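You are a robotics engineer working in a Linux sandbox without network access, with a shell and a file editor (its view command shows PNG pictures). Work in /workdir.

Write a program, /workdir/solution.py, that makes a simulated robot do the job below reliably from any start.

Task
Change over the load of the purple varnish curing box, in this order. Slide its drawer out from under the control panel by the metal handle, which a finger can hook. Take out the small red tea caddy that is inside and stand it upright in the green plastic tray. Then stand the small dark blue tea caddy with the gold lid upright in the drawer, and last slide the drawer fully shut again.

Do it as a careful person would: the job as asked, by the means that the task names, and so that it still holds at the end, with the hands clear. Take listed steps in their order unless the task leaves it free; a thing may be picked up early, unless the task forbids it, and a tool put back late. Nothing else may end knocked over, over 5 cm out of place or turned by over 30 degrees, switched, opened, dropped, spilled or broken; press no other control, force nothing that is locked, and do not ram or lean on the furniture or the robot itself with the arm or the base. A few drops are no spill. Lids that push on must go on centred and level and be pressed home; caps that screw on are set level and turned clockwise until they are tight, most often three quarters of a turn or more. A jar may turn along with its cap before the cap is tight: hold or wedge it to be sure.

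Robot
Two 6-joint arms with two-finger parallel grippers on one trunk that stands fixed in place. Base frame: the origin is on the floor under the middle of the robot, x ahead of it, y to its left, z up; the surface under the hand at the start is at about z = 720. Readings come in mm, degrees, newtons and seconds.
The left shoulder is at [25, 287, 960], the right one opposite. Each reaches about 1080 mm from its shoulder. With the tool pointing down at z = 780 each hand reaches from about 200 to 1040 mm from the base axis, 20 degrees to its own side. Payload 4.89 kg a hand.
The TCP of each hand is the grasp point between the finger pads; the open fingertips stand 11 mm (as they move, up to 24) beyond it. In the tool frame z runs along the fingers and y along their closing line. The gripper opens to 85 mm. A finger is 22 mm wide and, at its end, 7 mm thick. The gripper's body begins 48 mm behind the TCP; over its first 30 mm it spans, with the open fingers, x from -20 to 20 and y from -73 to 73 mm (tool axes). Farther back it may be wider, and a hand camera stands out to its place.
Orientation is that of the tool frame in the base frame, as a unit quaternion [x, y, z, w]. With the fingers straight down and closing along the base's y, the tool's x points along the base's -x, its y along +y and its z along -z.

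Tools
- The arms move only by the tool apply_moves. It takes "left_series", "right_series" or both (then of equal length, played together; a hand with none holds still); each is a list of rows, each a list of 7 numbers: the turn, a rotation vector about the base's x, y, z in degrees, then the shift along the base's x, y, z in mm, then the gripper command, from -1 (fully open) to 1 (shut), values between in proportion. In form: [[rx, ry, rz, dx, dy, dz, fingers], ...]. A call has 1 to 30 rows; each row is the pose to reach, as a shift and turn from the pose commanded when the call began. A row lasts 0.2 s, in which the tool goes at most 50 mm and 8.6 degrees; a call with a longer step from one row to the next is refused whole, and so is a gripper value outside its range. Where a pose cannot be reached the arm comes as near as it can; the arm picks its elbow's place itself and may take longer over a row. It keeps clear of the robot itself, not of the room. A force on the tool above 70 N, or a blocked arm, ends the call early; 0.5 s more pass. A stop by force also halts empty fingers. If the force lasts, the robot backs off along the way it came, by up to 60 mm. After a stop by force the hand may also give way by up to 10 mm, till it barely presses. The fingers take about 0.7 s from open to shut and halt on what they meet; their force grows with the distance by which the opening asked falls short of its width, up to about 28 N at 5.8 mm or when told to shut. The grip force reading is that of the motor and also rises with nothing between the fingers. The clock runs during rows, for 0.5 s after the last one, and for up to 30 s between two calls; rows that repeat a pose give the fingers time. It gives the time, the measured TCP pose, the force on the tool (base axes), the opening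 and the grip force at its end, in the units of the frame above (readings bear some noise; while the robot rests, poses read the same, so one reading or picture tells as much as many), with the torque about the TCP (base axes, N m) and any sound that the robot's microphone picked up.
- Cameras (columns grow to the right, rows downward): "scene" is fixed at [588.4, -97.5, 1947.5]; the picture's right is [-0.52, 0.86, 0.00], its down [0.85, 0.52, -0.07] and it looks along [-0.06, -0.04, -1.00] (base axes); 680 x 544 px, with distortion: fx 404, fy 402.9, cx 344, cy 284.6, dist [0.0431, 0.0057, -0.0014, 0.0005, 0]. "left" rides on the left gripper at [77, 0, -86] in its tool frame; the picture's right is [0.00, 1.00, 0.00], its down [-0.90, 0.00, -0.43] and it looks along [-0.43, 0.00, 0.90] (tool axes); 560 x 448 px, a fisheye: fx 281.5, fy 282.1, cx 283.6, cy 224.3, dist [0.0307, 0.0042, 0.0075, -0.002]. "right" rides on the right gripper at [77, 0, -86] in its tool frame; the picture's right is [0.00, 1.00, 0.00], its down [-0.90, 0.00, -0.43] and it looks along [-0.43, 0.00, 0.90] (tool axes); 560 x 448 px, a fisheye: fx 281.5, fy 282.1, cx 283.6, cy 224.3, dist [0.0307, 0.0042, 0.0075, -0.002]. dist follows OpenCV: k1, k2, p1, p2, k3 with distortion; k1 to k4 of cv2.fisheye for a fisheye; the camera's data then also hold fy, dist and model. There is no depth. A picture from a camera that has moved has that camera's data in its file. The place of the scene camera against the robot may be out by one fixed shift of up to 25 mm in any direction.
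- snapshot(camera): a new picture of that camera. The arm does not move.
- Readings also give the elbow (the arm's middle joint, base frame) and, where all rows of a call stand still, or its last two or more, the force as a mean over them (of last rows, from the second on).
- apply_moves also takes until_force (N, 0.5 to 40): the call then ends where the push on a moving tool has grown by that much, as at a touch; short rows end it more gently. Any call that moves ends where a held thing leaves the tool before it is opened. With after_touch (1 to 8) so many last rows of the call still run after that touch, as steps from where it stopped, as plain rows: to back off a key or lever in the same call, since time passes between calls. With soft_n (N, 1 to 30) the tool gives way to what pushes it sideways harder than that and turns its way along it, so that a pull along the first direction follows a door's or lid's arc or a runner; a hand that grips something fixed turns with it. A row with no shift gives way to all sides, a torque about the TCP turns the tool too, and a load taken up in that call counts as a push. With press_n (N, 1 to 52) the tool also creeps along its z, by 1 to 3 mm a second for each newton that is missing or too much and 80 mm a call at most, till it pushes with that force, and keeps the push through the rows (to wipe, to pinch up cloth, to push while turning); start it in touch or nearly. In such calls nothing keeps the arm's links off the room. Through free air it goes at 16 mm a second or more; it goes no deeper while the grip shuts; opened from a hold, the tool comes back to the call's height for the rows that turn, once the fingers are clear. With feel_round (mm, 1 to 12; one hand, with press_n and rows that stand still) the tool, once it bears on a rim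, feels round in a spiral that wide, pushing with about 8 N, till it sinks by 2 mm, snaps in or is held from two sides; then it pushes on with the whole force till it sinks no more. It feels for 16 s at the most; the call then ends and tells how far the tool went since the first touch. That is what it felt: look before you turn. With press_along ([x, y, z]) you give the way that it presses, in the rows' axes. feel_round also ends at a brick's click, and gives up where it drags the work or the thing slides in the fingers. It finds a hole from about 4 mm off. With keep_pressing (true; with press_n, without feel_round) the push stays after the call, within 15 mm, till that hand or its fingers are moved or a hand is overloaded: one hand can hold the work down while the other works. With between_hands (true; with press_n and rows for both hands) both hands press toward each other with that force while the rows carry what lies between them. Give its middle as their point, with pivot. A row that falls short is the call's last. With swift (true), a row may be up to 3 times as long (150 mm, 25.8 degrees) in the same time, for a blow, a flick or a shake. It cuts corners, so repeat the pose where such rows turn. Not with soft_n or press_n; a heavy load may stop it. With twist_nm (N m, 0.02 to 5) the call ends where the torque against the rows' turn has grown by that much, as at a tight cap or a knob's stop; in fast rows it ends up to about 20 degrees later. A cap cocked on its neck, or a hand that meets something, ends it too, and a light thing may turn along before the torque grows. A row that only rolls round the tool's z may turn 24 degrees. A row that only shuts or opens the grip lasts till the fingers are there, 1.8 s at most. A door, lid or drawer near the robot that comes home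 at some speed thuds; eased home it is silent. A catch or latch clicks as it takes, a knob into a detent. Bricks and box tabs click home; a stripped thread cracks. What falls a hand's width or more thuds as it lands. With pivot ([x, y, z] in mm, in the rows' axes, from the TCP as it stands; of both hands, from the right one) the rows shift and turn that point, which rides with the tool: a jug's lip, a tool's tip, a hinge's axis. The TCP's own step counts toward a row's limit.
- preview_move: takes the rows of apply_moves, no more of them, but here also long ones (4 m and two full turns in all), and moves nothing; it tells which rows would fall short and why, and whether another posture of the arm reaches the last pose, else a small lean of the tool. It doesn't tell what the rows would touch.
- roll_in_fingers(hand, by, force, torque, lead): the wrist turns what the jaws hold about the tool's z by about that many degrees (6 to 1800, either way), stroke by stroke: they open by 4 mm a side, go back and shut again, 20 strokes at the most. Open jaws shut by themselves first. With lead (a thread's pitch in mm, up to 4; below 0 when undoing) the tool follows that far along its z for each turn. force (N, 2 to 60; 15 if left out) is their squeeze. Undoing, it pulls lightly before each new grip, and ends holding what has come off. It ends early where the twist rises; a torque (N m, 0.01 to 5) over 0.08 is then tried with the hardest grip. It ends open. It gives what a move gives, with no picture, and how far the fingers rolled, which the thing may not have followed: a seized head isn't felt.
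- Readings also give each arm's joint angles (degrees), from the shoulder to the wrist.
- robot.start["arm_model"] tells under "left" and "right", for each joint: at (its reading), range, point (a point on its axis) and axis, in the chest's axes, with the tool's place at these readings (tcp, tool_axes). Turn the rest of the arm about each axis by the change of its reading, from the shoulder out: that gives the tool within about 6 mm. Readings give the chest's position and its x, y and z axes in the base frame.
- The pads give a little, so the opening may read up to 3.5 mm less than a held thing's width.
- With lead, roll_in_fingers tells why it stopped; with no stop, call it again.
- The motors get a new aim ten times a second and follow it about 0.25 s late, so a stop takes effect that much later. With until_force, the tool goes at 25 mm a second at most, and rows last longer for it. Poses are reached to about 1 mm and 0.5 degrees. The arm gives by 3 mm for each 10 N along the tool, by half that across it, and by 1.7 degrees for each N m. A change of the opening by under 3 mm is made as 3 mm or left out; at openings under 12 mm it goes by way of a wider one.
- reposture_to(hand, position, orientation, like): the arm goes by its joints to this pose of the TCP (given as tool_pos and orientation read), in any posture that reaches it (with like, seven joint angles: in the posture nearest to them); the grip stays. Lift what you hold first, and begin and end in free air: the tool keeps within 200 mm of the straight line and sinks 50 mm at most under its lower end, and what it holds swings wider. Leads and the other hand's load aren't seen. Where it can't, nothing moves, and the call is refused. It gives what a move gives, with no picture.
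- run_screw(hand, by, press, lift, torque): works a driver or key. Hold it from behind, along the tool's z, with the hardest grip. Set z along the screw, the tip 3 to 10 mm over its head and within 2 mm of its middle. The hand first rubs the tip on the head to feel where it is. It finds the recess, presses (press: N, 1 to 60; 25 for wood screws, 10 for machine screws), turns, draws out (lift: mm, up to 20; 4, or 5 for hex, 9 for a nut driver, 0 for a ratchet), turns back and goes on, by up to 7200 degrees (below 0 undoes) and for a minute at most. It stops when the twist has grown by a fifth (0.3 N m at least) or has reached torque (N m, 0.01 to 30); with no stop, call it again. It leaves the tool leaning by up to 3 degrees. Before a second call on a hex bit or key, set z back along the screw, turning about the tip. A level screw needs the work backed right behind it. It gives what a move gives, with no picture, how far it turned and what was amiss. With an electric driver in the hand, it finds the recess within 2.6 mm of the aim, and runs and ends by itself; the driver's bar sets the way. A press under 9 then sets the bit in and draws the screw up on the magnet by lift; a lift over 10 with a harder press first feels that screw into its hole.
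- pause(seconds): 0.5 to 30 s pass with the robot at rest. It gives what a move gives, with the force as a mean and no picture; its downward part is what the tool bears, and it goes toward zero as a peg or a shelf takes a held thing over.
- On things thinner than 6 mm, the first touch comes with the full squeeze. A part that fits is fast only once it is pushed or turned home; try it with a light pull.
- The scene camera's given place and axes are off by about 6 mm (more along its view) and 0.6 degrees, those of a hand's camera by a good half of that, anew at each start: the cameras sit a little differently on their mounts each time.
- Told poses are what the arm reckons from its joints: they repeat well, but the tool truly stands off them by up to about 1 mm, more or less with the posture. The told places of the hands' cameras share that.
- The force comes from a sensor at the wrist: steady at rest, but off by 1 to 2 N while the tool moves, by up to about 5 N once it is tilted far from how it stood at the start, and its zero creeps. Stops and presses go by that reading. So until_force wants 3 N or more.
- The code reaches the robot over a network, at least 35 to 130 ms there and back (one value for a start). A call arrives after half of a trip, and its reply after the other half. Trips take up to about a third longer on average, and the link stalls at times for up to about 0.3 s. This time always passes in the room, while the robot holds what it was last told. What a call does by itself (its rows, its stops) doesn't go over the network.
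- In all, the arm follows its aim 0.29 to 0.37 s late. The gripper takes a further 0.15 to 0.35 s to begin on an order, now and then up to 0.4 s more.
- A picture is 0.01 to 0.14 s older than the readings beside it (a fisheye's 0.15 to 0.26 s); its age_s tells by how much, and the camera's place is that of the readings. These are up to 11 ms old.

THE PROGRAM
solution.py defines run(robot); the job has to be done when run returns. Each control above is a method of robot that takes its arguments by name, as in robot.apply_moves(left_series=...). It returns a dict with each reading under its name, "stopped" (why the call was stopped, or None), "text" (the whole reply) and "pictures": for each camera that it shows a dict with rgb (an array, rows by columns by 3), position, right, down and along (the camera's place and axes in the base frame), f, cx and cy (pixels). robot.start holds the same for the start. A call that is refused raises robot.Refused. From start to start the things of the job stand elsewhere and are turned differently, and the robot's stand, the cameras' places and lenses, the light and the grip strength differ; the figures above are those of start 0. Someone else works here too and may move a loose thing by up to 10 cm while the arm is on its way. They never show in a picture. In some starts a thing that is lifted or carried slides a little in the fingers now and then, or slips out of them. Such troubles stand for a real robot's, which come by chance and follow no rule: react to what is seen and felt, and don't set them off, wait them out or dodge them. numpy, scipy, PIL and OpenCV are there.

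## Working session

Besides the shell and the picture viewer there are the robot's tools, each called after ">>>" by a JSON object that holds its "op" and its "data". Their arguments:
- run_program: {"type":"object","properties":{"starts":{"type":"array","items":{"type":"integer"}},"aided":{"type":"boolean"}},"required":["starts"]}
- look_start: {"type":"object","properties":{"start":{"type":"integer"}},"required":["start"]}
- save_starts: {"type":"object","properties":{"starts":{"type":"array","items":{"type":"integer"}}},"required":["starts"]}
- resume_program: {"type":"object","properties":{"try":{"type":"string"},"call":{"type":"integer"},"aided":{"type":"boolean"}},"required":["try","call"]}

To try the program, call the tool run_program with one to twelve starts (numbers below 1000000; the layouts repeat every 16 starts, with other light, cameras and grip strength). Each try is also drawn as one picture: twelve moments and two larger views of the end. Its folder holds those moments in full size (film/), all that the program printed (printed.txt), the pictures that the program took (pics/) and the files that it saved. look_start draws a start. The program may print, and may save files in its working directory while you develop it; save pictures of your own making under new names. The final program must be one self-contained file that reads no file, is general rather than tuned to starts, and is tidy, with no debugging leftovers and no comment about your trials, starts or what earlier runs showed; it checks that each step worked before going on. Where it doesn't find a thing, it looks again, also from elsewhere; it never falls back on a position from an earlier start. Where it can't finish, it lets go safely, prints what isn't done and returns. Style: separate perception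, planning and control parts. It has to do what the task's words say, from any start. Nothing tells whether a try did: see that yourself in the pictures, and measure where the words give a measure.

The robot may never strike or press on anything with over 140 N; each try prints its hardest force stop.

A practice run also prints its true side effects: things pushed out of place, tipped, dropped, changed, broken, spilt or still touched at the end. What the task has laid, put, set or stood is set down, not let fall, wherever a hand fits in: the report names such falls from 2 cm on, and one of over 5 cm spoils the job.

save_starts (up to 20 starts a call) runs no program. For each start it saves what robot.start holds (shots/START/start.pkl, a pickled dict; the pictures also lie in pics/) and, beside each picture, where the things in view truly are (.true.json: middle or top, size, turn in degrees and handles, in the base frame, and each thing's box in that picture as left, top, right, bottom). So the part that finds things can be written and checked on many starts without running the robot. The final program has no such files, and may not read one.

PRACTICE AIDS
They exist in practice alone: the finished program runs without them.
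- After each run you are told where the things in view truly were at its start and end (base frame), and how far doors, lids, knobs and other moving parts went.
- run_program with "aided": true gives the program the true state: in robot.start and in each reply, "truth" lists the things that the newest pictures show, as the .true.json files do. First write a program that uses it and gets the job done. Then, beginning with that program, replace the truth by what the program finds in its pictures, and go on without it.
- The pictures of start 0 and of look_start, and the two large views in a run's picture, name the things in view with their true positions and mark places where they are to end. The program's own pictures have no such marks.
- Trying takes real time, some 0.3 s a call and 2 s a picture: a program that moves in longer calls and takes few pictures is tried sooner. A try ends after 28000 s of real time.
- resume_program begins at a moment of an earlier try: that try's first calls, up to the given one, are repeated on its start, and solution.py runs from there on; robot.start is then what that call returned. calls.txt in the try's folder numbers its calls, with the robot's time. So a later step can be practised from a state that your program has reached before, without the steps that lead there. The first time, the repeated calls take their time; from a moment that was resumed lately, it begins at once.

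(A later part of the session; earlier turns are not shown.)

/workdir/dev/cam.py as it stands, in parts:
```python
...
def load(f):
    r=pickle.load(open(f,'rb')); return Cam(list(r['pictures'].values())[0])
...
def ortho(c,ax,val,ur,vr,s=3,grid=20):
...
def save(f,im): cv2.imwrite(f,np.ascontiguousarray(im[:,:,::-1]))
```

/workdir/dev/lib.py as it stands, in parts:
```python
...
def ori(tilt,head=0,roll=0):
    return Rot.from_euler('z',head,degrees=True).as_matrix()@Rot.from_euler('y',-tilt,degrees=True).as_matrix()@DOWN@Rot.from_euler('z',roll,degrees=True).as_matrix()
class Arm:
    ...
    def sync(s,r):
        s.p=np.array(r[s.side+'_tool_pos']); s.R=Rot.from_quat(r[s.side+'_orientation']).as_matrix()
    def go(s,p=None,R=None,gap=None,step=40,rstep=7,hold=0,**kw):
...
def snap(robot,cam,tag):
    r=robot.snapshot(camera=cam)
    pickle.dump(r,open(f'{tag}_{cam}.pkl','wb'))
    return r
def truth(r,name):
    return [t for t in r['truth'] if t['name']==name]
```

View /workdir/dev/v.png

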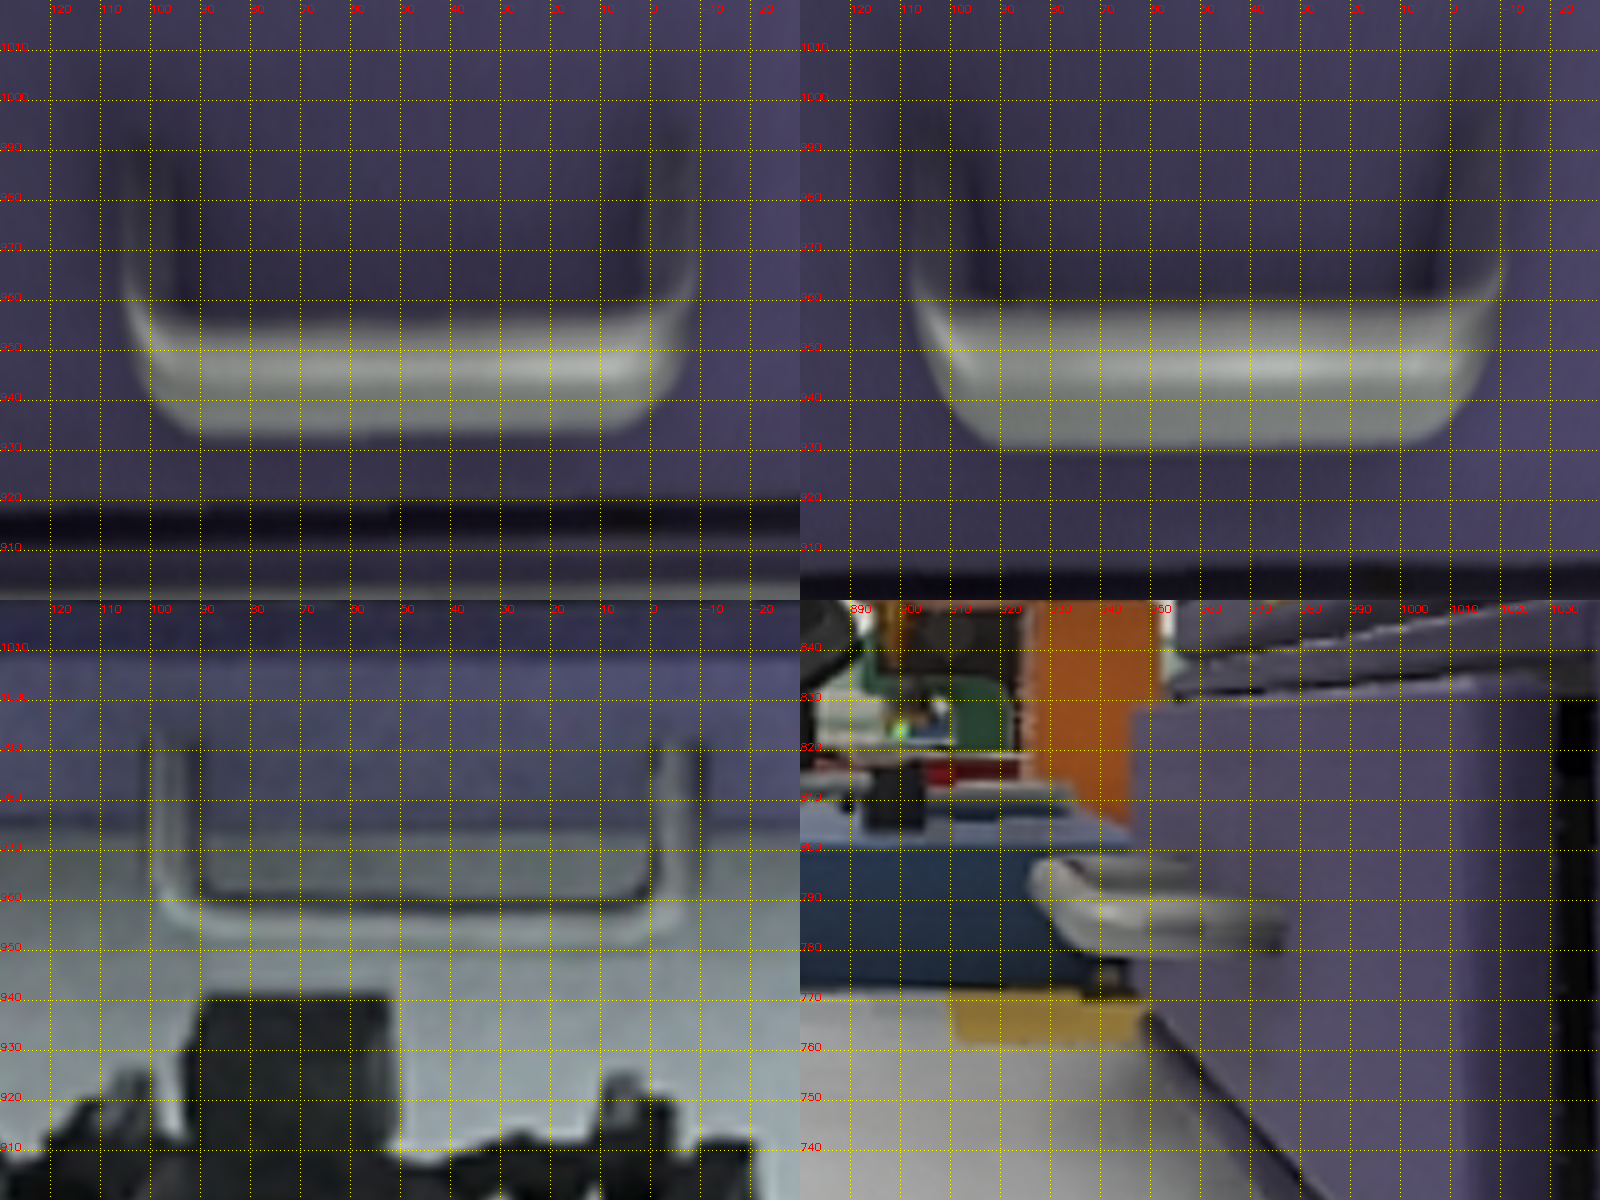

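```bash
cd /workdir; cat > dev/e2.py <<'EOF'
def run(robot):
    L=Arm(robot,'left'); Rr=Arm(robot,'right')
    h=np.array(truth(robot.start,'varnish curing box drawer')[0]['handles'][0])
    L.go([700,100,900],ori(0))
    Rr.go([700,-330,1000],ori(30,45))
    Rr.go([700,-150,1000],ori(60,90)); snap(robot,'right','a')
    L.go(None,ori(0,0,90)); snap(robot,'right','b')
    L.go(gap=62,hold=4); snap(robot,'right','c')
    L.go(gap=48,hold=4); snap(robot,'right','d')
    L.go(gap=28,hold=4); snap(robot,'right','e')
    L.go(gap=0,hold=4); snap(robot,'right','f')
    L.go(None,ori(0,0,180),gap=85); snap(robot,'right','g')
    L.go(None,ori(0,0,90))
    Rr.go([h[0]-80,-230,860],ori(50,85))
    R=ori(45,0,90)
    L.go(h-70*R[:,2],R,gap=30); snap(robot,'left','h')
    L.go(h,step=10,until_force=8); snap(robot,'left','i'); snap(robot,'right','i')
    L.go(gap=0,hold=5); snap(robot,'right','j')
    for k in range(1,11):
        r=L.go(h+[-21*k,0,0],step=7)
        print(r['text'].split('\n')[-3:], robot.snapshot(camera='right')['truth'][0].get('now') if k in (1,5,9,10) else '')
    snap(robot,'right','k'); snap(robot,'scene','k')
    L.go(h+[-200,0,0],step=7)
    L.go(gap=30,hold=4)
    L.go(L.p-80*R[:,2])
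    L.go(h+[-200,0,200],ori(10,0,90),gap=85)
    L.go(h+[-160,0,170],ori(0,0,0)); snap(robot,'left','l'); snap(robot,'right','l')
    L.go(h+[-100,0,150],ori(20,0,90))
    L.go(h+[-100,0,150],ori(20,0,180)); snap(robot,'left','m'); snap(robot,'right','m');  snap(robot,'scene','m')
EOF
cat dev/lib.py dev/e2.py > solution.py
```

```text
(no output)
```

>>> {"op": "run_program", "data": {"starts": [6], "aided": true}}

```text
start 6: the program ran to its end; ended at 66 s after 53 calls; force stops 0; side effects: none; picture: runs/003_start6/film.png
truly, at the start (base frame, mm): varnish curing box drawer middle [1060.0, 50.0, 775.0], slid to 0.0 (shut 0.0, open 200.0); small tea caddy middle [1133.0, -22.0, 770.0], turned -155.0 degrees; pass tray top [363.0, 105.0, 724.0], turned -112.0 degrees; small tea caddy middle [803.0, -496.0, 738.0], turned -129.0 degrees; empty bobbin middle [583.0, 220.0, 733.0], turned -24.0 degrees; empty bobbin middle [583.0, 135.0, 733.0], turned -172.0 degrees; foam pad middle [570.0, 330.0, 728.0]; ribbon winder crank middle [873.0, 385.0, 820.0], turned to 0.0 degrees (shut 0.0, open 360.0); empty bobbin middle [583.0, 50.0, 733.0], turned 97.0 degrees; varnish curing box power switch middle [978.0, 170.0, 895.0], turned to 0.0 degrees (shut 0.0, open 90.0); varnish curing box start button middle [984.0, 90.0, 902.0], slid to -0.0 (shut 0.0, open 5.0); ribbon winder zero button middle [804.0, 490.0, 758.0], slid to -0.0 (shut 0.0, open 5.0); passed tray middle [363.0, 105.0, 755.0], turned -112.0 degrees; drawer gift box middle [620.0, 550.0, 745.0], turned -90.0 degrees
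truly, at the end (base frame, mm): varnish curing box drawer middle [860.0, 50.0, 775.0], slid to 200.0 (shut 0.0, open 200.0); small tea caddy middle [933.0, -22.0, 770.0], turned -155.0 degrees; pass tray top [363.0, 105.0, 724.0], turned -112.0 degrees; small tea caddy middle [803.0, -496.0, 738.0], turned -129.0 degrees; varnish curing box drawer compartment top [914.0, 50.0, 752.0], turned -90.0 degrees; varnish curing box start button middle [984.0, 90.0, 902.0], slid to -0.0 (shut 0.0, open 5.0); varnish curing box power switch middle [978.0, 170.0, 895.0], turned to 0.0 degrees (shut 0.0, open 90.0); empty bobbin middle [583.0, 50.0, 733.0], turned 97.0 degrees; empty bobbin middle [583.0, 135.0, 733.0], turned -172.0 degrees; ribbon winder crank middle [873.0, 385.0, 820.0], turned to 0.0 degrees (shut 0.0, open 360.0); satin lining middle [1000.0, 290.0, 720.0], its own corners [[920.0, 230.0, 720.0], [1080.0, 230.0, 720.0], [1080.0, 350.0, 720.0], [920.0, 350.0, 720.0]], 100% lying open; empty bobbin middle [583.0, 220.0, 733.0], turned -24.0 degrees; foam pad middle [570.0, 330.0, 728.0]
truly, parts that move: varnish curing box drawer slides from 0 (shut) to 200 (open) mm: 0 at the start, 0 to 200 on the way, 200 at the end; ribbon winder crank turns from 0 (shut) to 360 (open) degrees: 0 at the start, 0 to 0 on the way, 0 at the end; varnish curing box power switch turns from 0 (shut) to 90 (open) degrees: 0 at the start, 0 to 0 on the way, 0 at the end; varnish curing box start button slides from 0 (shut) to 5 (open) mm: -0 at the start, -0 to -0 on the way, -0 at the end; ribbon winder zero button slides from 0 (shut) to 5 (open) mm: -0 at the start, -0 to -0 on the way, -0 at the end; ribbon winder bobbin cup turns from 0 (shut) to 360 (open) degrees: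 0 at the start, 0 to 0 on the way, 0 at the end
 50. 788.] at [836.4, 50.5, 788.4] F [6.4, 0.5, 2.6] gap 11.6 37.6 stop None t 42.7 pics []
["left joints allow a turn about the tool's z of: [100.0, -250.0]", 'chest position: [0.2, -0.2, 960.1]', 'chest axes: [[1.0, 0.0, -0.0001], [0.0, 1.0, 0.0], [0.0001, 0.0, 1.0]]'] 102.6
left goal [813.  50. 788.] at [815.5, 50.3, 788.5] F [6.7, -0.3, 2.2] gap 11.6 37.4 stop None t 44.0 pics []
["left joints allow a turn about the tool's z of: [100.0, -250.0]", 'chest position: [0.2, -0.2, 960.1]', 'chest axes: [[1.0, 0.0, -0.0001], [0.0, 1.0, 0.0], [0.0001, 0.0, 1.0]]'] 
left goal [792.  50. 788.] at [793.7, 50.2, 788.7] F [6.5, 0.2, 3.4] gap 11.6 38.1 stop None t 45.4 pics []
["left joints allow a turn about the tool's z of: [100.0, -250.0]", 'chest position: [0.2, -0.2, 960.1]', 'chest axes: [[1.0, 0.0, -0.0001], [0.0, 1.0, 0.0], [0.0001, 0.0, 1.0]]'] 
left goal [771.  50. 788.] at [772.9, 50.4, 788.5] F [6.7, 0.3, 2.8] gap 11.6 37.5 stop None t 46.7 pics []
["left joints allow a turn about the tool's z of: [100.0, -240.0]", 'chest position: [0.2, -0.2, 960.1]', 'chest axes: [[1.0, 0.0, -0.0001], [0.0, 1.0, 0.0], [0.0001, 0.0, 1.0]]'] 
left goal [750.  50. 788.] at [752.3, 50.4, 788.4] F [6.6, 0.1, 3.2] gap 11.6 38.2 stop None t 48.0 pics []
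["left joints allow a turn about the tool's z of: [100.0, -240.0]", 'chest position: [0.2, -0.2, 960.1]', 'chest axes: [[1.0, 0.0, -0.0001], [0.0, 1.0, 0.0], [0.0001, 0.0, 1.0]]'] 186.4
left goal [729.  50. 788.] at [738.6, 50.4, 788.7] F [30.4, -3.1, 1.8] gap 11.6 37.7 stop None t 49.3 pics []
["left joints allow a turn about the tool's z of: [100.0, -240.0]", 'chest position: [0.7, -0.1, 959.9]', 'chest axes: [[1.0, 0.0, -0.0007], [0.0, 1.0, 0.0001], [0.0007, -0.0001, 1.0]]'] 200.0
left goal [739.  50. 788.] at [738.6, 50.4, 788.7] F [0.2, 1.6, 3.6] gap 11.6 37.7 stop None t 50.6 pics []
left goal [739.  50. 788.] at [738.6, 50.4, 787.9] F [0.0, 1.2, 1.0] gap 30.0 0.1 stop None t 52.8 pics []
left goal [682.4  50.  844.6] at [682.0, 50.1, 844.4] F [-0.3, 0.7, 0.7] gap 30.0 0.0 stop None t 54.0 pics []
left goal [739.  50. 988.] at [738.9, 49.9, 988.2] F [-0.2, 0.1, -0.2] gap 85.2 0.1 stop None t 55.9 pics []
left goal [779.  50. 958.] at [779.0, 50.3, 957.7] F [0.0, 0.3, 0.2] gap 85.2 0.1 stop None t 59.2 pics []
left goal [839.  50. 938.] at [839.2, 50.4, 938.0] F [0.0, 0.4, 0.1] gap 85.2 0.1 stop None t 62.9 pics []
left goal [839.  50. 938.] at [839.0, 50.2, 938.1] F [-0.4, 0.5, 0.0] gap 85.2 0.0 stop None t 66.2 pics []
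```

```bash
cd /workdir; grep goal runs/003_start6/printed.txt | sed -n 12,22p; python3 -c "
import sys; sys.path.insert(0,'dev')
from cam import *
d='runs/003_start6/'
ims=[load(d+n+'.pkl').rgb for n in ['h_left','i_left','i_right','j_right','k_right','l_left','l_right','m_left','m_right']]
save('dev/v.png',np.vstack([np.hstack(ims[i:i+3]) for i in (0,3,6)]))
ims=[ortho(load(d+n+'_right.pkl'),1,100,(580,820),(1140,860),2.2,20) for n in 'abcdfg']
save('dev/v2.png',np.vstack([np.hstack(ims[i:i+3]) for i in (0,3)]))
"
```

```text
left goal [889.5  50.  837.5] at [888.8, 50.3, 836.8] F [-0.8, 0.9, 0.9] gap 30.0 0.0 stop None t 30.0 pics []
left goal [939.  50. 788.] at [938.4, 50.4, 788.0] F [-0.6, 0.8, 0.9] gap 30.0 0.1 stop None t 33.5 pics []
left goal [939.  50. 788.] at [938.5, 50.3, 788.5] F [1.0, 0.1, 1.9] gap 11.6 37.7 stop None t 36.0 pics []
left goal [918.  50. 788.] at [920.1, 50.4, 788.5] F [6.7, 0.1, 1.9] gap 11.6 38.0 stop None t 37.4 pics []
left goal [897.  50. 788.] at [899.2, 50.4, 788.6] F [6.7, 0.7, 1.9] gap 11.6 37.9 stop None t 38.8 pics []
left goal [876.  50. 788.] at [878.3, 50.3, 788.4] F [6.8, -0.8, 2.8] gap 11.6 37.9 stop None t 40.1 pics []
left goal [855.  50. 788.] at [857.2, 50.2, 788.5] F [6.6, 0.7, 2.7] gap 11.6 37.2 stop None t 41.4 pics []
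left goal [834.  50. 788.] at [836.4, 50.5, 788.4] F [6.4, 0.5, 2.6] gap 11.6 37.6 stop None t 42.7 pics []
left goal [813.  50. 788.] at [815.5, 50.3, 788.5] F [6.7, -0.3, 2.2] gap 11.6 37.4 stop None t 44.0 pics []
left goal [792.  50. 788.] at [793.7, 50.2, 788.7] F [6.5, 0.2, 3.4] gap 11.6 38.1 stop None t 45.4 pics []
left goal [771.  50. 788.] at [772.9, 50.4, 788.5] F [6.7, 0.3, 2.8] gap 11.6 37.5 stop None t 46.7 pics []
```

View /workdir/dev/v.png

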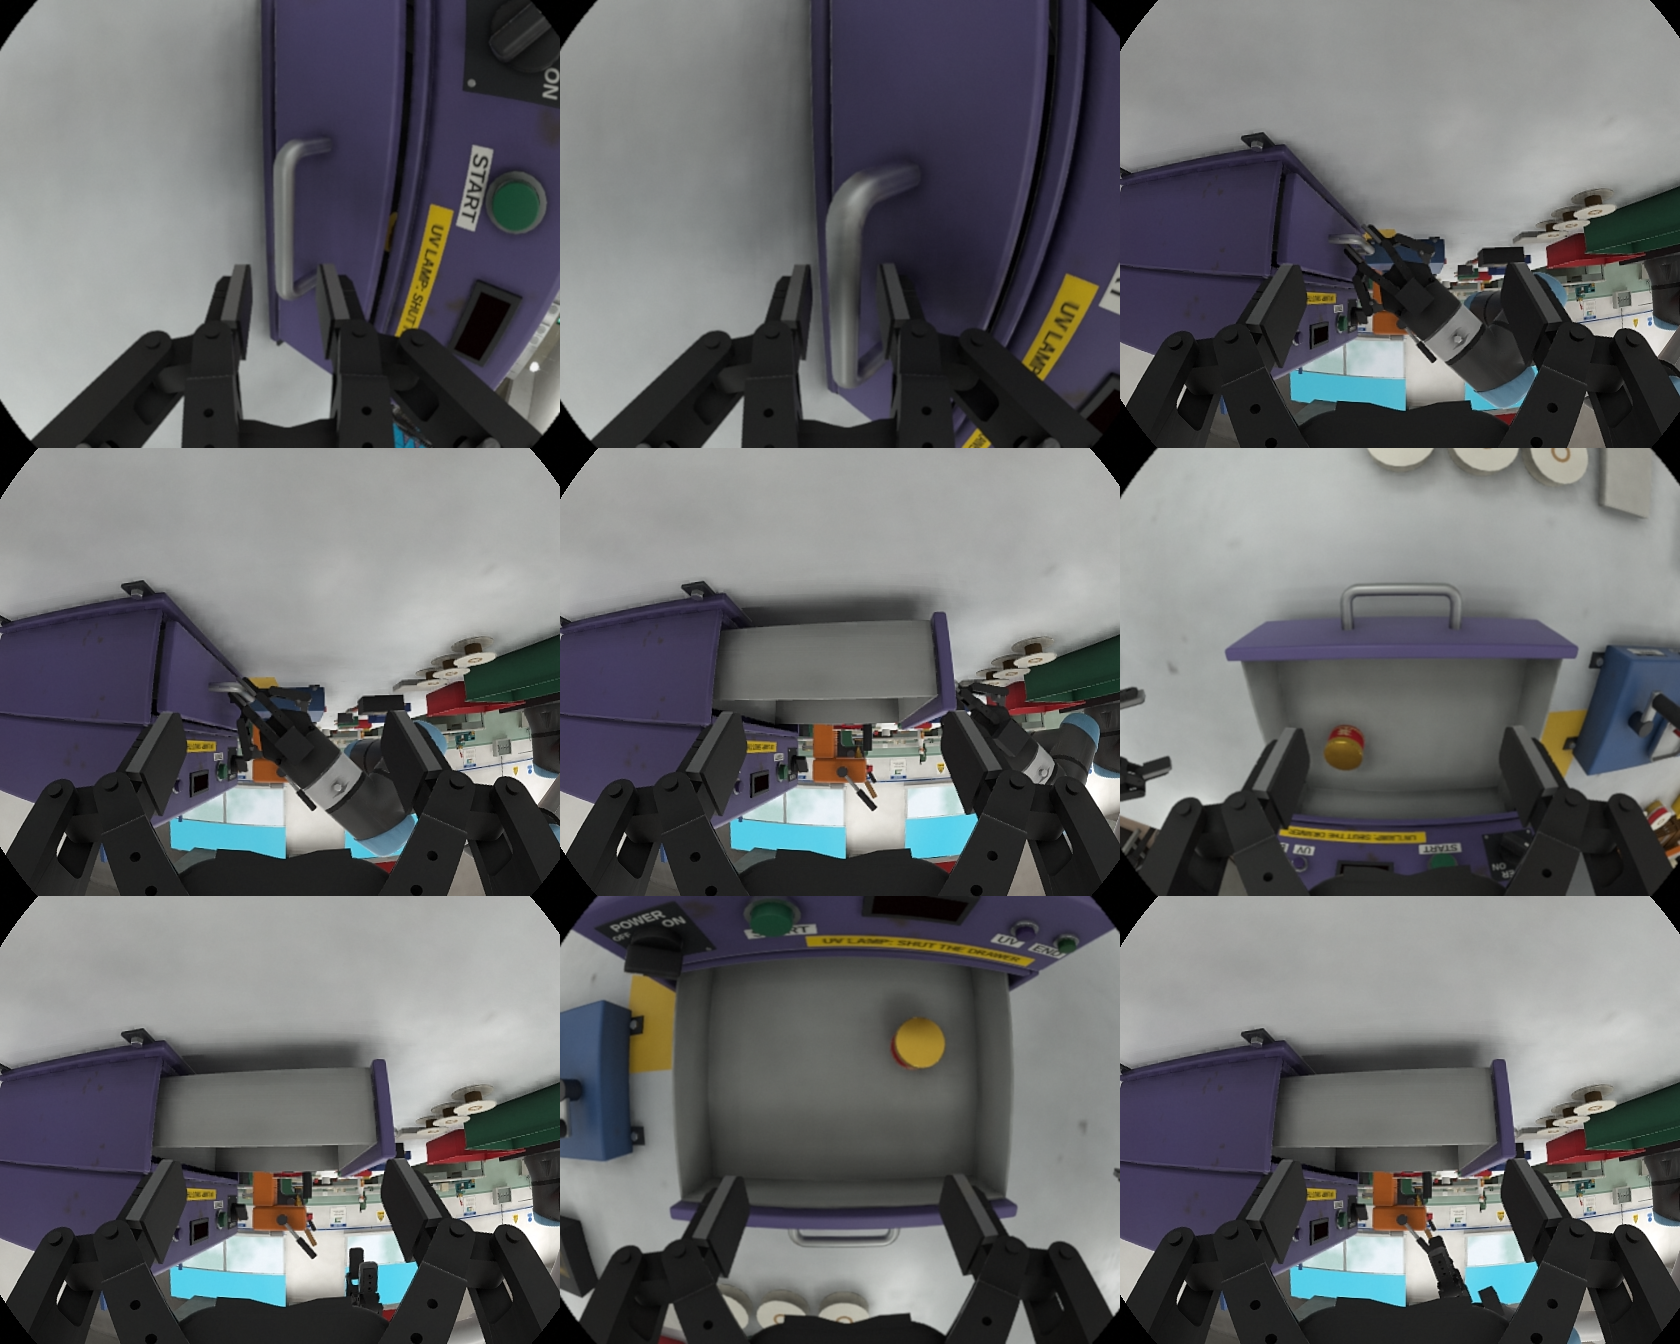

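View /workdir/dev/v2.png

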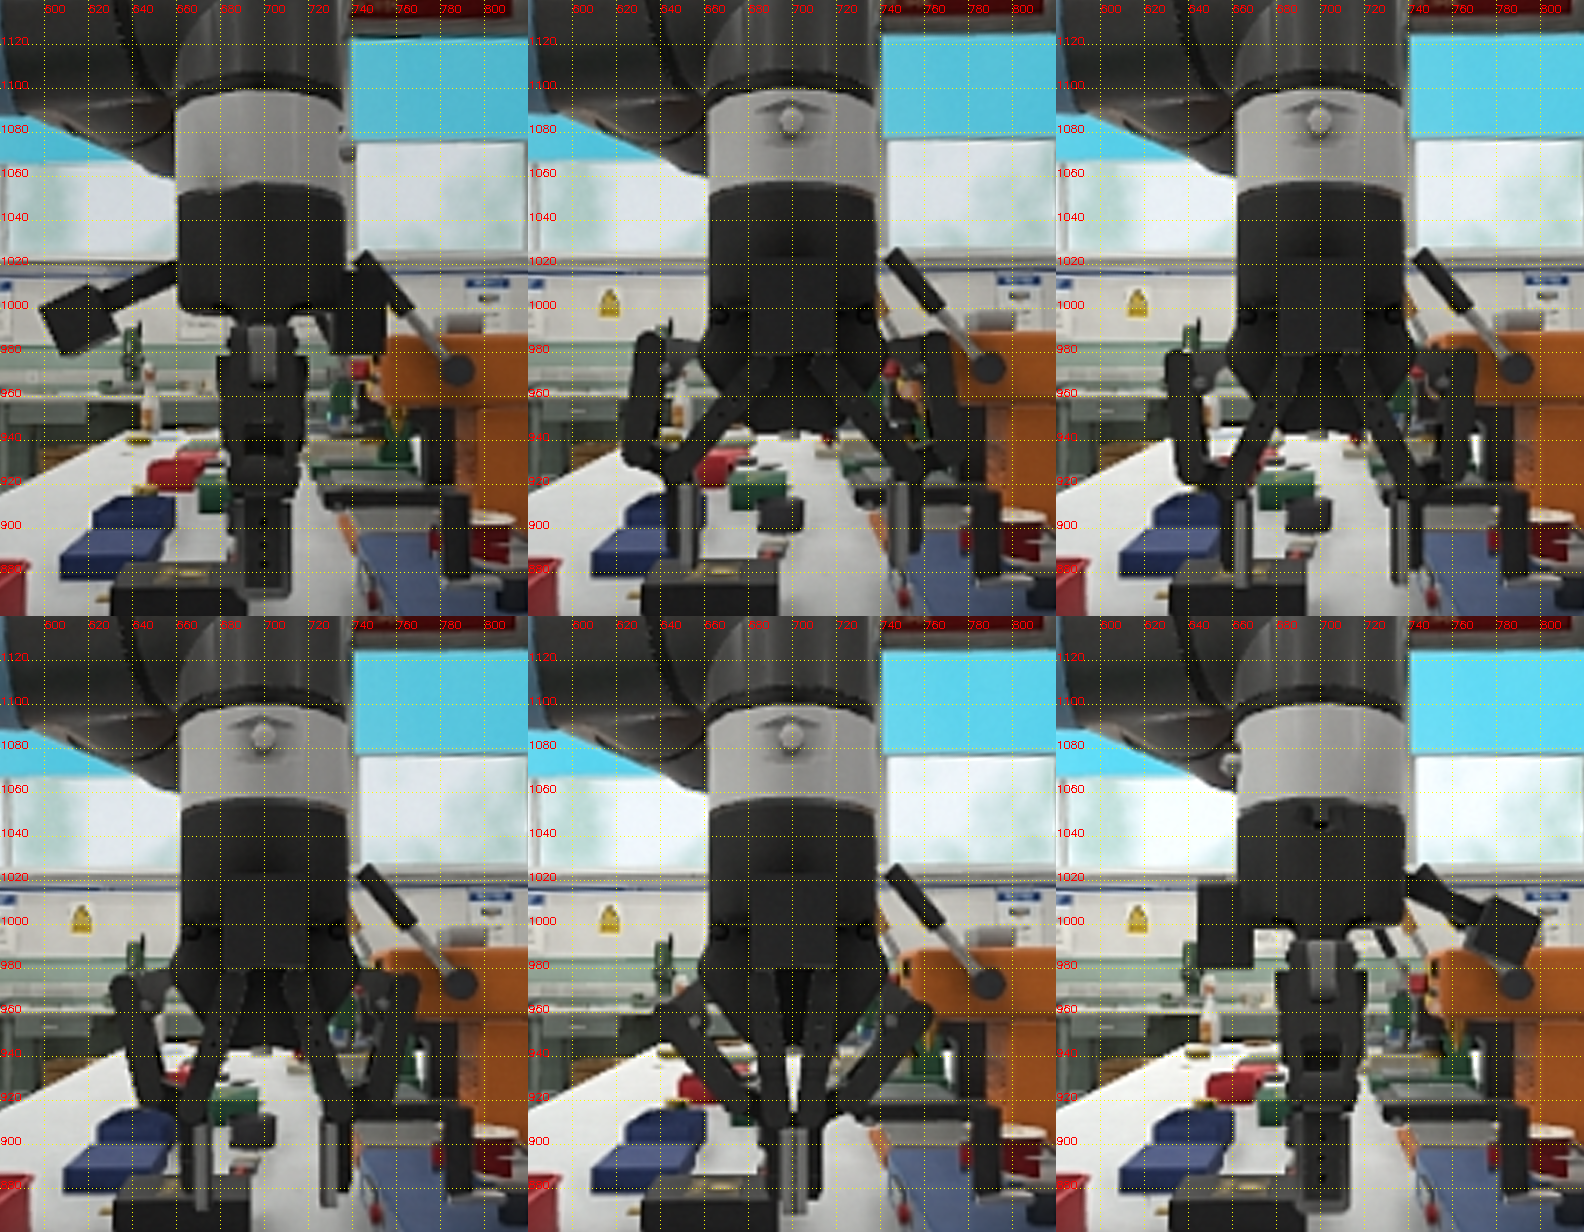

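```bash
cd /workdir; python3 -c "
import sys; sys.path.insert(0,'dev')
from cam import *
d='runs/003_start6/'
k=load(d+'l_right.pkl'); m=load(d+'m_left.pkl'); l=load(d+'l_left.pkl'); s=load(d+'m_scene.pkl')
i1=ortho(k,1,-98,(700,1060),(940,700),2.2,20)
i2=ortho(m,2,815,(230,-130),(1030,720),2.2,20)
i3=ortho(l,2,835,(230,-130),(1030,720),2.2,20)
i4=ortho(m,2,752,(230,-130),(1030,790),2.2,20)
save('dev/v.png',np.vstack([np.hstack([i1,i4]),np.hstack([i2,i3])]))
save('dev/v2.png',np.hstack([cv2.resize(l.rgb[250:350,170:270],None,fx=7,fy=7,interpolation=cv2.INTER_CUBIC),cv2.resize(m.rgb[100:200,310:410],None,fx=7,fy=7,interpolation=cv2.INTER_CUBIC)]))
"
```

```text
(no output)
```

View /workdir/dev/v.png

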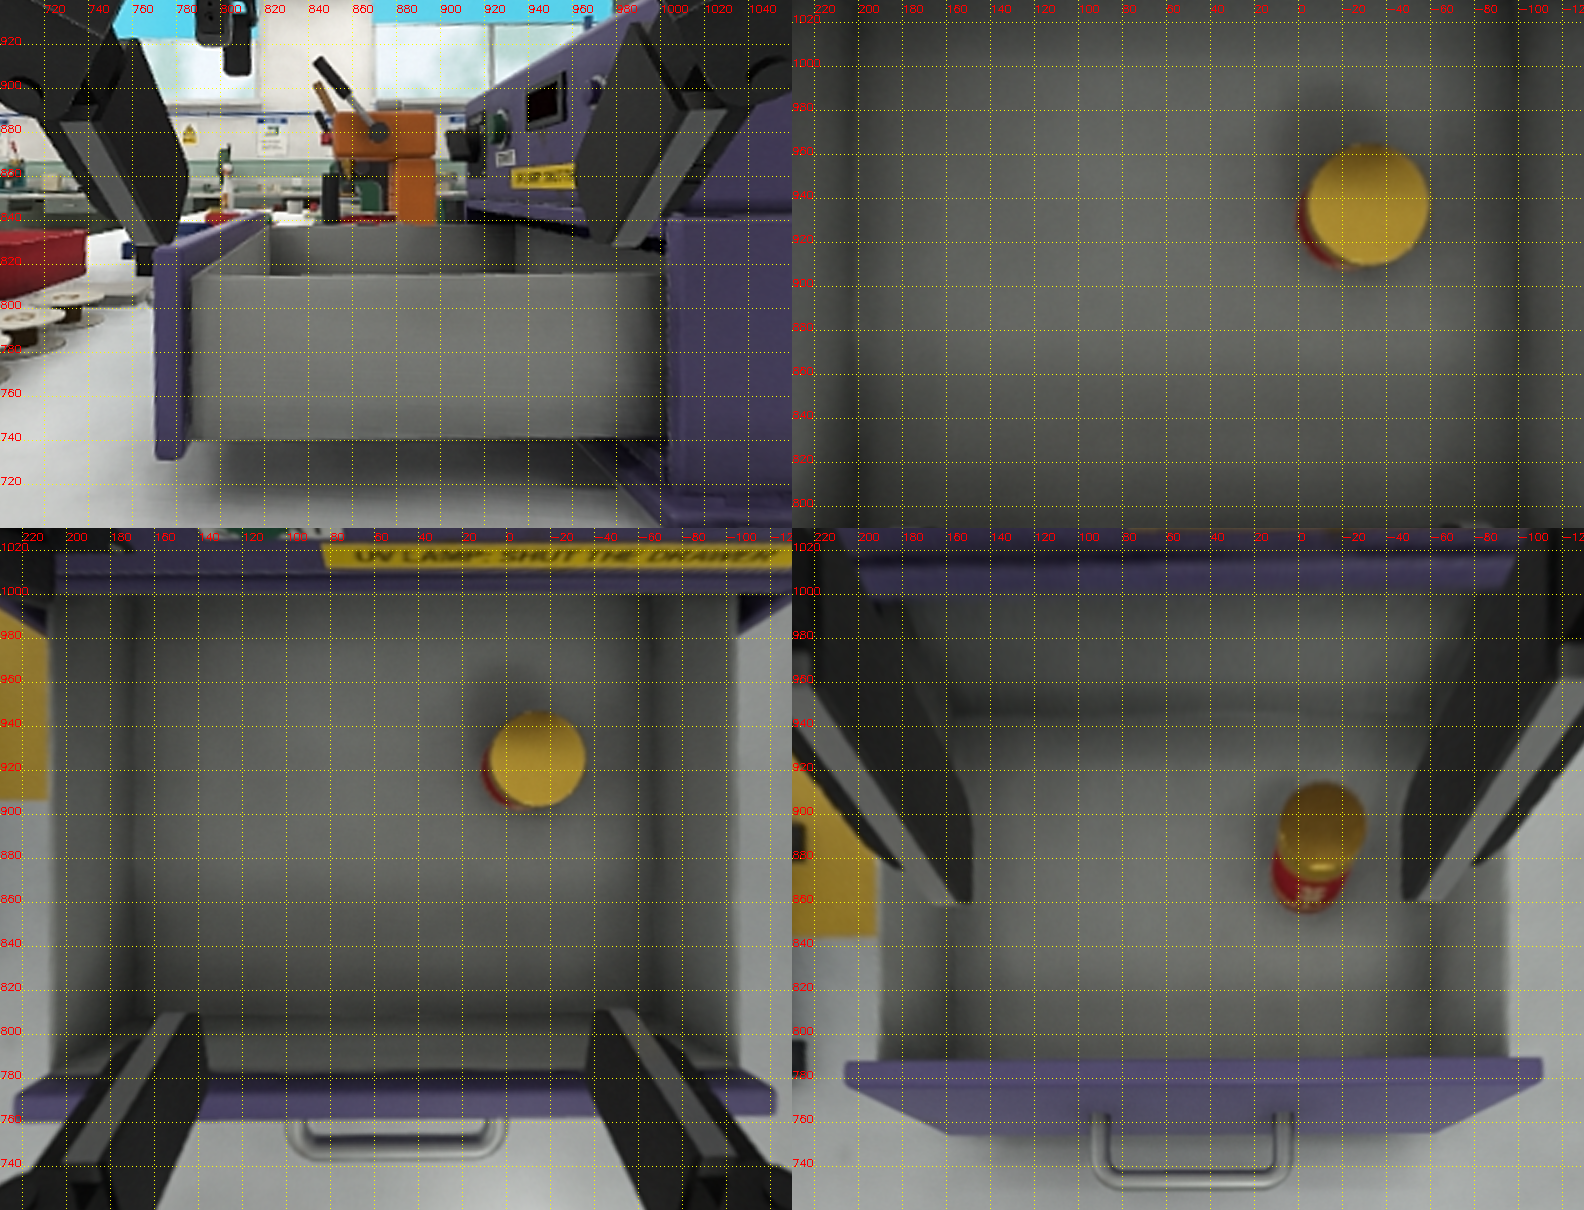

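View /workdir/dev/v2.png

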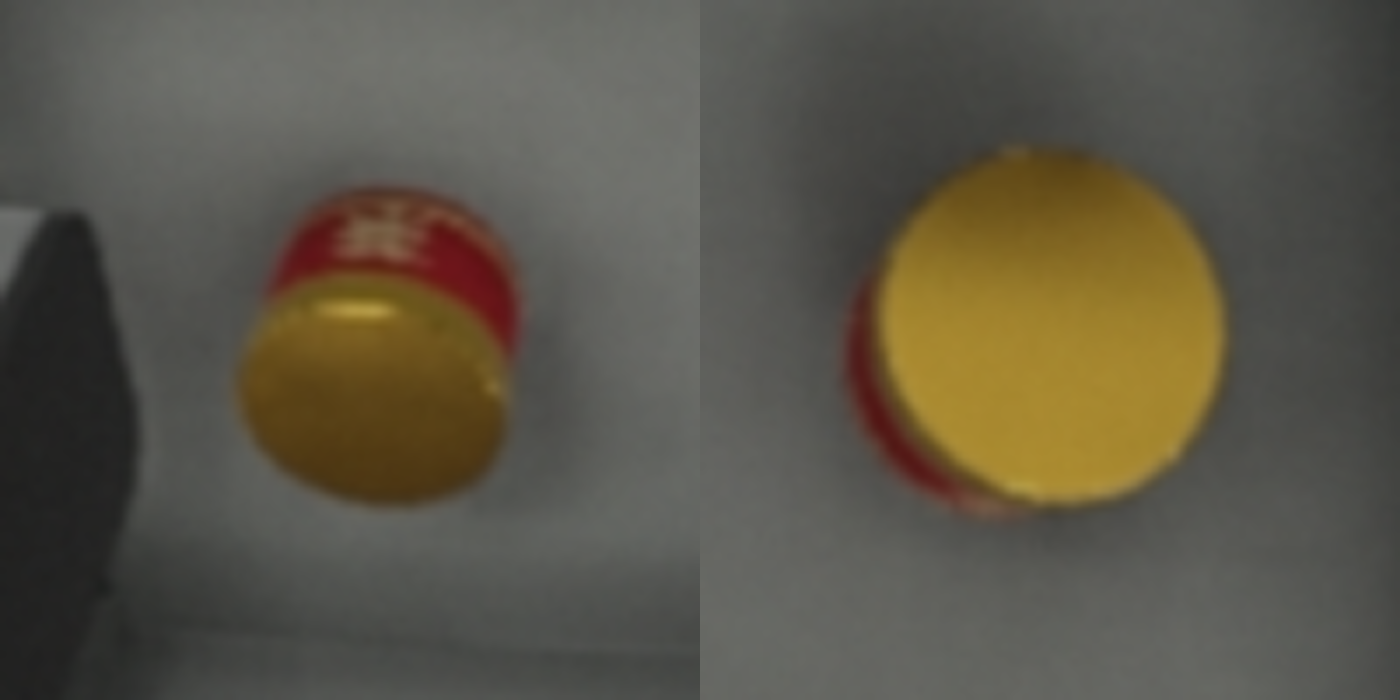

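```bash
cd /workdir; tail -3 runs/003_start6/calls.txt; cat > dev/e3.py <<'EOF'
def run(robot):
    L=Arm(robot,'left'); Rr=Arm(robot,'right')
    Rr.go([700,-420,950],ori(25,40)); Rr.go([700,-450,950],ori(0))
    L.go([830,50,930],ori(10,0,90)); L.go([830,50,900],ori(0),gap=0)
    def touch(p0,d,dist):
        L.go([p0[0],p0[1],880]); L.go(p0,step=20)
        r=L.go(np.array(p0)+np.array(d)*dist,step=3,until_force=4)
        print('TOUCH',r[L.side+'_tool_pos'],r[L.side+'_contact_force'],r['stopped'])
        r=robot.apply_moves(left_series=[[0,0,0,*(-10.*np.array(d)),1]]); print('  back10',r['left_tool_pos']); L.sync(r)
        L.go([L.p[0],L.p[1],880])
        return r
    touch([780,130,875],[0,0,-1],30)
    touch([850,197,865],[0,0,-1],30)
    touch([850,50,790],[0,0,-1],30)
    touch([850,165,830],[0,1,0],30)
    touch([815,100,850],[-1,0,0],30)
    touch([815,100,825],[-1,0,0],30)
    for rows in ([[0,0,0,200,0,0,1]],[[0,0,0,-640,-50,0,1]],[[0,0,170,0,0,0,1]],[[0,0,-170,0,0,0,1]]):
        r=robot.preview_move(left_series=rows); print({k:v for k,v in r.items() if k!='truth'})
    L.go([600,250,950],ori(0),gap=85)
    c=np.array([803,-496,750.])
    Rr.go(c+[0,0,100]); snap(robot,'right','a')
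    Rr.go(c+[0,0,100],ori(45)); snap(robot,'right','b')
    Rr.go(c+[0,0,0],step=20)
    r=Rr.go(gap=0); print(r['text'])
    Rr.go(c+[0,0,60],step=20); snap(robot,'right','c')
    Rr.go([600,-450,850],ori(0,0,60)); 
    Rr.go([600,-450,850],ori(45,0,180)); 
    r=Rr.go([600,-450,730],step=5,until_force=4); print(r['text'])
    Rr.go(gap=85,hold=3); Rr.go(Rr.p+[0,0,100]); snap(robot,'right','d'); snap(robot,'scene','d')
    Rr.go([600,-450,850],ori(0,0,90)); snap(robot,'right','e')
    Rr.go([600,-450,850],ori(0,0,0)); r=snap(robot,'right','f'); print(r['truth'])
EOF
cat dev/lib.py dev/e3.py > solution.py
```

```text
51 66.2 s snapshot
52 66.3 s snapshot
53 66.4 s snapshot
```

>>> {"op": "resume_program", "data": {"try": "003_start6", "call": 53, "aided": true}}

```text
start 6: the program ran to its end; ended at 153 s after 58 calls; force stops 0; side effects: caddy tipped; picture: runs/004_start6/film.png
truly, at the start (base frame, mm): varnish curing box drawer middle [1060.0, 50.0, 775.0], slid to 0.0 (shut 0.0, open 200.0); small tea caddy middle [1133.0, -22.0, 770.0], turned -155.0 degrees; pass tray top [363.0, 105.0, 724.0], turned -112.0 degrees; small tea caddy middle [803.0, -496.0, 738.0], turned -129.0 degrees; empty bobbin middle [583.0, 220.0, 733.0], turned -24.0 degrees; empty bobbin middle [583.0, 135.0, 733.0], turned -172.0 degrees; foam pad middle [570.0, 330.0, 728.0]; ribbon winder crank middle [873.0, 385.0, 820.0], turned to 0.0 degrees (shut 0.0, open 360.0); empty bobbin middle [583.0, 50.0, 733.0], turned 97.0 degrees; varnish curing box power switch middle [978.0, 170.0, 895.0], turned to 0.0 degrees (shut 0.0, open 90.0); varnish curing box start button middle [984.0, 90.0, 902.0], slid to -0.0 (shut 0.0, open 5.0); ribbon winder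 zero button middle [804.0, 490.0, 758.0], slid to -0.0 (shut 0.0, open 5.0); passed tray middle [363.0, 105.0, 755.0], turned -112.0 degrees; drawer gift box middle [620.0, 550.0, 745.0], turned -90.0 degrees
truly, at the end (base frame, mm): varnish curing box drawer middle [860.0, 50.0, 775.0], slid to 200.0 (shut 0.0, open 200.0); small tea caddy middle [933.0, -22.0, 770.0], turned -155.0 degrees; pass tray top [363.0, 105.0, 724.0], turned -112.0 degrees; small tea caddy middle [613.0, -446.0, 744.0], turned 90.0 degrees; varnish curing box drawer compartment top [914.0, 50.0, 752.0], turned -90.0 degrees; empty bobbin middle [583.0, 220.0, 733.0], turned -24.0 degrees; foam pad middle [570.0, 330.0, 728.0]; empty bobbin middle [583.0, 135.0, 733.0], turned -172.0 degrees; empty bobbin middle [583.0, 50.0, 733.0], turned 97.0 degrees; ribbon winder crank middle [873.0, 385.0, 820.0], turned to 0.0 degrees (shut 0.0, open 360.0); passed tray middle [363.0, 105.0, 755.0], turned -112.0 degrees; drawer gift box middle [620.0, 550.0, 745.0], turned -90.0 degrees; ribbon winder zero button middle [804.0, 490.0, 758.0], slid to -0.0 (shut 0.0, open 5.0); gift box drawer middle [618.0, 550.0, 736.0], slid to 0.0 (shut 0.0, open 90.0); reject tray middle [350.0, 430.0, 755.0], turned -92.0 degrees; varnish curing box power switch middle [978.0, 170.0, 895.0], turned to 0.0 degrees (shut 0.0, open 90.0)
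truly, parts that move: varnish curing box drawer slides from 0 (shut) to 200 (open) mm: 0 at the start, 0 to 200 on the way, 200 at the end; ribbon winder crank turns from 0 (shut) to 360 (open) degrees: 0 at the start, 0 to 0 on the way, 0 at the end; varnish curing box power switch turns from 0 (shut) to 90 (open) degrees: 0 at the start, 0 to 0 on the way, 0 at the end; varnish curing box start button slides from 0 (shut) to 5 (open) mm: -0 at the start, -0 to -0 on the way, -0 at the end; ribbon winder zero button slides from 0 (shut) to 5 (open) mm: -0 at the start, -0 to -0 on the way, -0 at the end; ribbon winder bobbin cup turns from 0 (shut) to 360 (open) degrees: 0 at the start, 0 to 0 on the way, 0 at the end; gift box drawer slides from 0 (shut) to 90 (open) mm: 0 at the start, 0 to 0 on the way, 0 at the end
e': [860.0, 50.0, 775.0], 'handles': [[739.0, 50.0, 788.0]], 'moves': 'slides', 'axis': [-1.0, 0.0, 0.0], 'now': 200.0, 'shut_open': [0.0, 200.0]}, {'name': 'small tea caddy', 'centre': [933.0, -22.0, 770.0], 'size': [48.0, 48.0, 36.0], 'yaw': -155.0, 'tilt': 0, 'foot_top_z': [752.0, 788.0]}, {'name': 'pass tray', 'top': [363.0, 105.0, 724.0], 'size': [294.0, 214.0], 'yaw': -112.0}, {'name': 'small tea caddy', 'centre': [613.0, -446.0, 744.0], 'size': [48.0, 48.0, 36.0], 'yaw': 90.0, 'tilt': 90, 'foot_top_z': [711.0, 777.0]}, {'name': 'varnish curing box drawer compartment', 'top': [914.0, 50.0, 752.0], 'size': [288.0, 234.0], 'yaw': -90.0}, {'name': 'empty bobbin', 'centre': [583.0, 220.0, 733.0], 'size': [72.0, 72.0, 26.0], 'yaw': -24.0, 'tilt': 0, 'foot_top_z': [720.0, 746.0]}, {'name': 'foam pad', 'centre': [570.0, 330.0, 728.0], 'corners': [[629.0, 291.0, 729.0], [629.0, 369.0, 729.0], [511.0, 369.0, 729.0], [511.0, 291.0, 729.0]], 'top_z': 736.0},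 {'name': 'empty bobbin', 'centre': [583.0, 135.0, 733.0], 'size': [72.0, 72.0, 26.0], 'yaw': -172.0, 'tilt': 0, 'foot_top_z': [720.0, 746.0]}, {'name': 'empty bobbin', 'centre': [583.0, 50.0, 733.0], 'size': [72.0, 72.0, 26.0], 'yaw': 97.0, 'tilt': 0, 'foot_top_z': [720.0, 746.0]}, {'name': 'ribbon winder crank', 'centre': [873.0, 385.0, 820.0], 'handles': [[855.0, 385.0, 845.0]], 'moves': 'turns', 'axis': [0.0, 0.0, -1.0], 'pivot': [900.0, 385.0, 780.0], 'now': 0.0, 'shut_open': [0.0, 360.0]}, {'name': 'passed tray', 'centre': [363.0, 105.0, 755.0], 'size': [300.0, 220.0, 70.0], 'yaw': -112.0, 'tilt': 0, 'foot_top_z': [720.0, 790.0]}, {'name': 'drawer gift box', 'centre': [620.0, 550.0, 745.0], 'size': [100.0, 130.0, 50.0], 'yaw': -90.0, 'tilt': 0, 'foot_top_z': [720.0, 770.0]}, {'name': 'ribbon winder zero button', 'centre': [804.0, 490.0, 758.0], 'handles': [[798.0, 490.0, 758.0]], 'moves': 'slides', 'axis': [1.0, 0.0, 0.0], 'now': -0.0, 'shut_open': [0.0, 5.0]}, {'name': 'gift box drawer', 'centre': [618.0, 550.0, 736.0], 'handles': [[543.0, 550.0, 745.0]], 'moves': 'slides', 'axis': [-1.0, 0.0, 0.0], 'now': 0.0, 'shut_open': [0.0, 90.0]}, {'name': 'reject tray', 'centre': [350.0, 430.0, 755.0], 'size': [200.0, 240.0, 70.0], 'yaw': -92.0, 'tilt': 0, 'foot_top_z': [720.0, 790.0]}, {'name': 'varnish curing box power switch', 'centre': [978.0, 170.0, 895.0], 'handles': [[970.0, 170.0, 895.0]], 'moves': 'turns', 'axis': [1.0, 0.0, 0.0], 'pivot': [990.0, 170.0, 895.0], 'now': 0.0, 'shut_open': [0.0, 90.0]}]
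```

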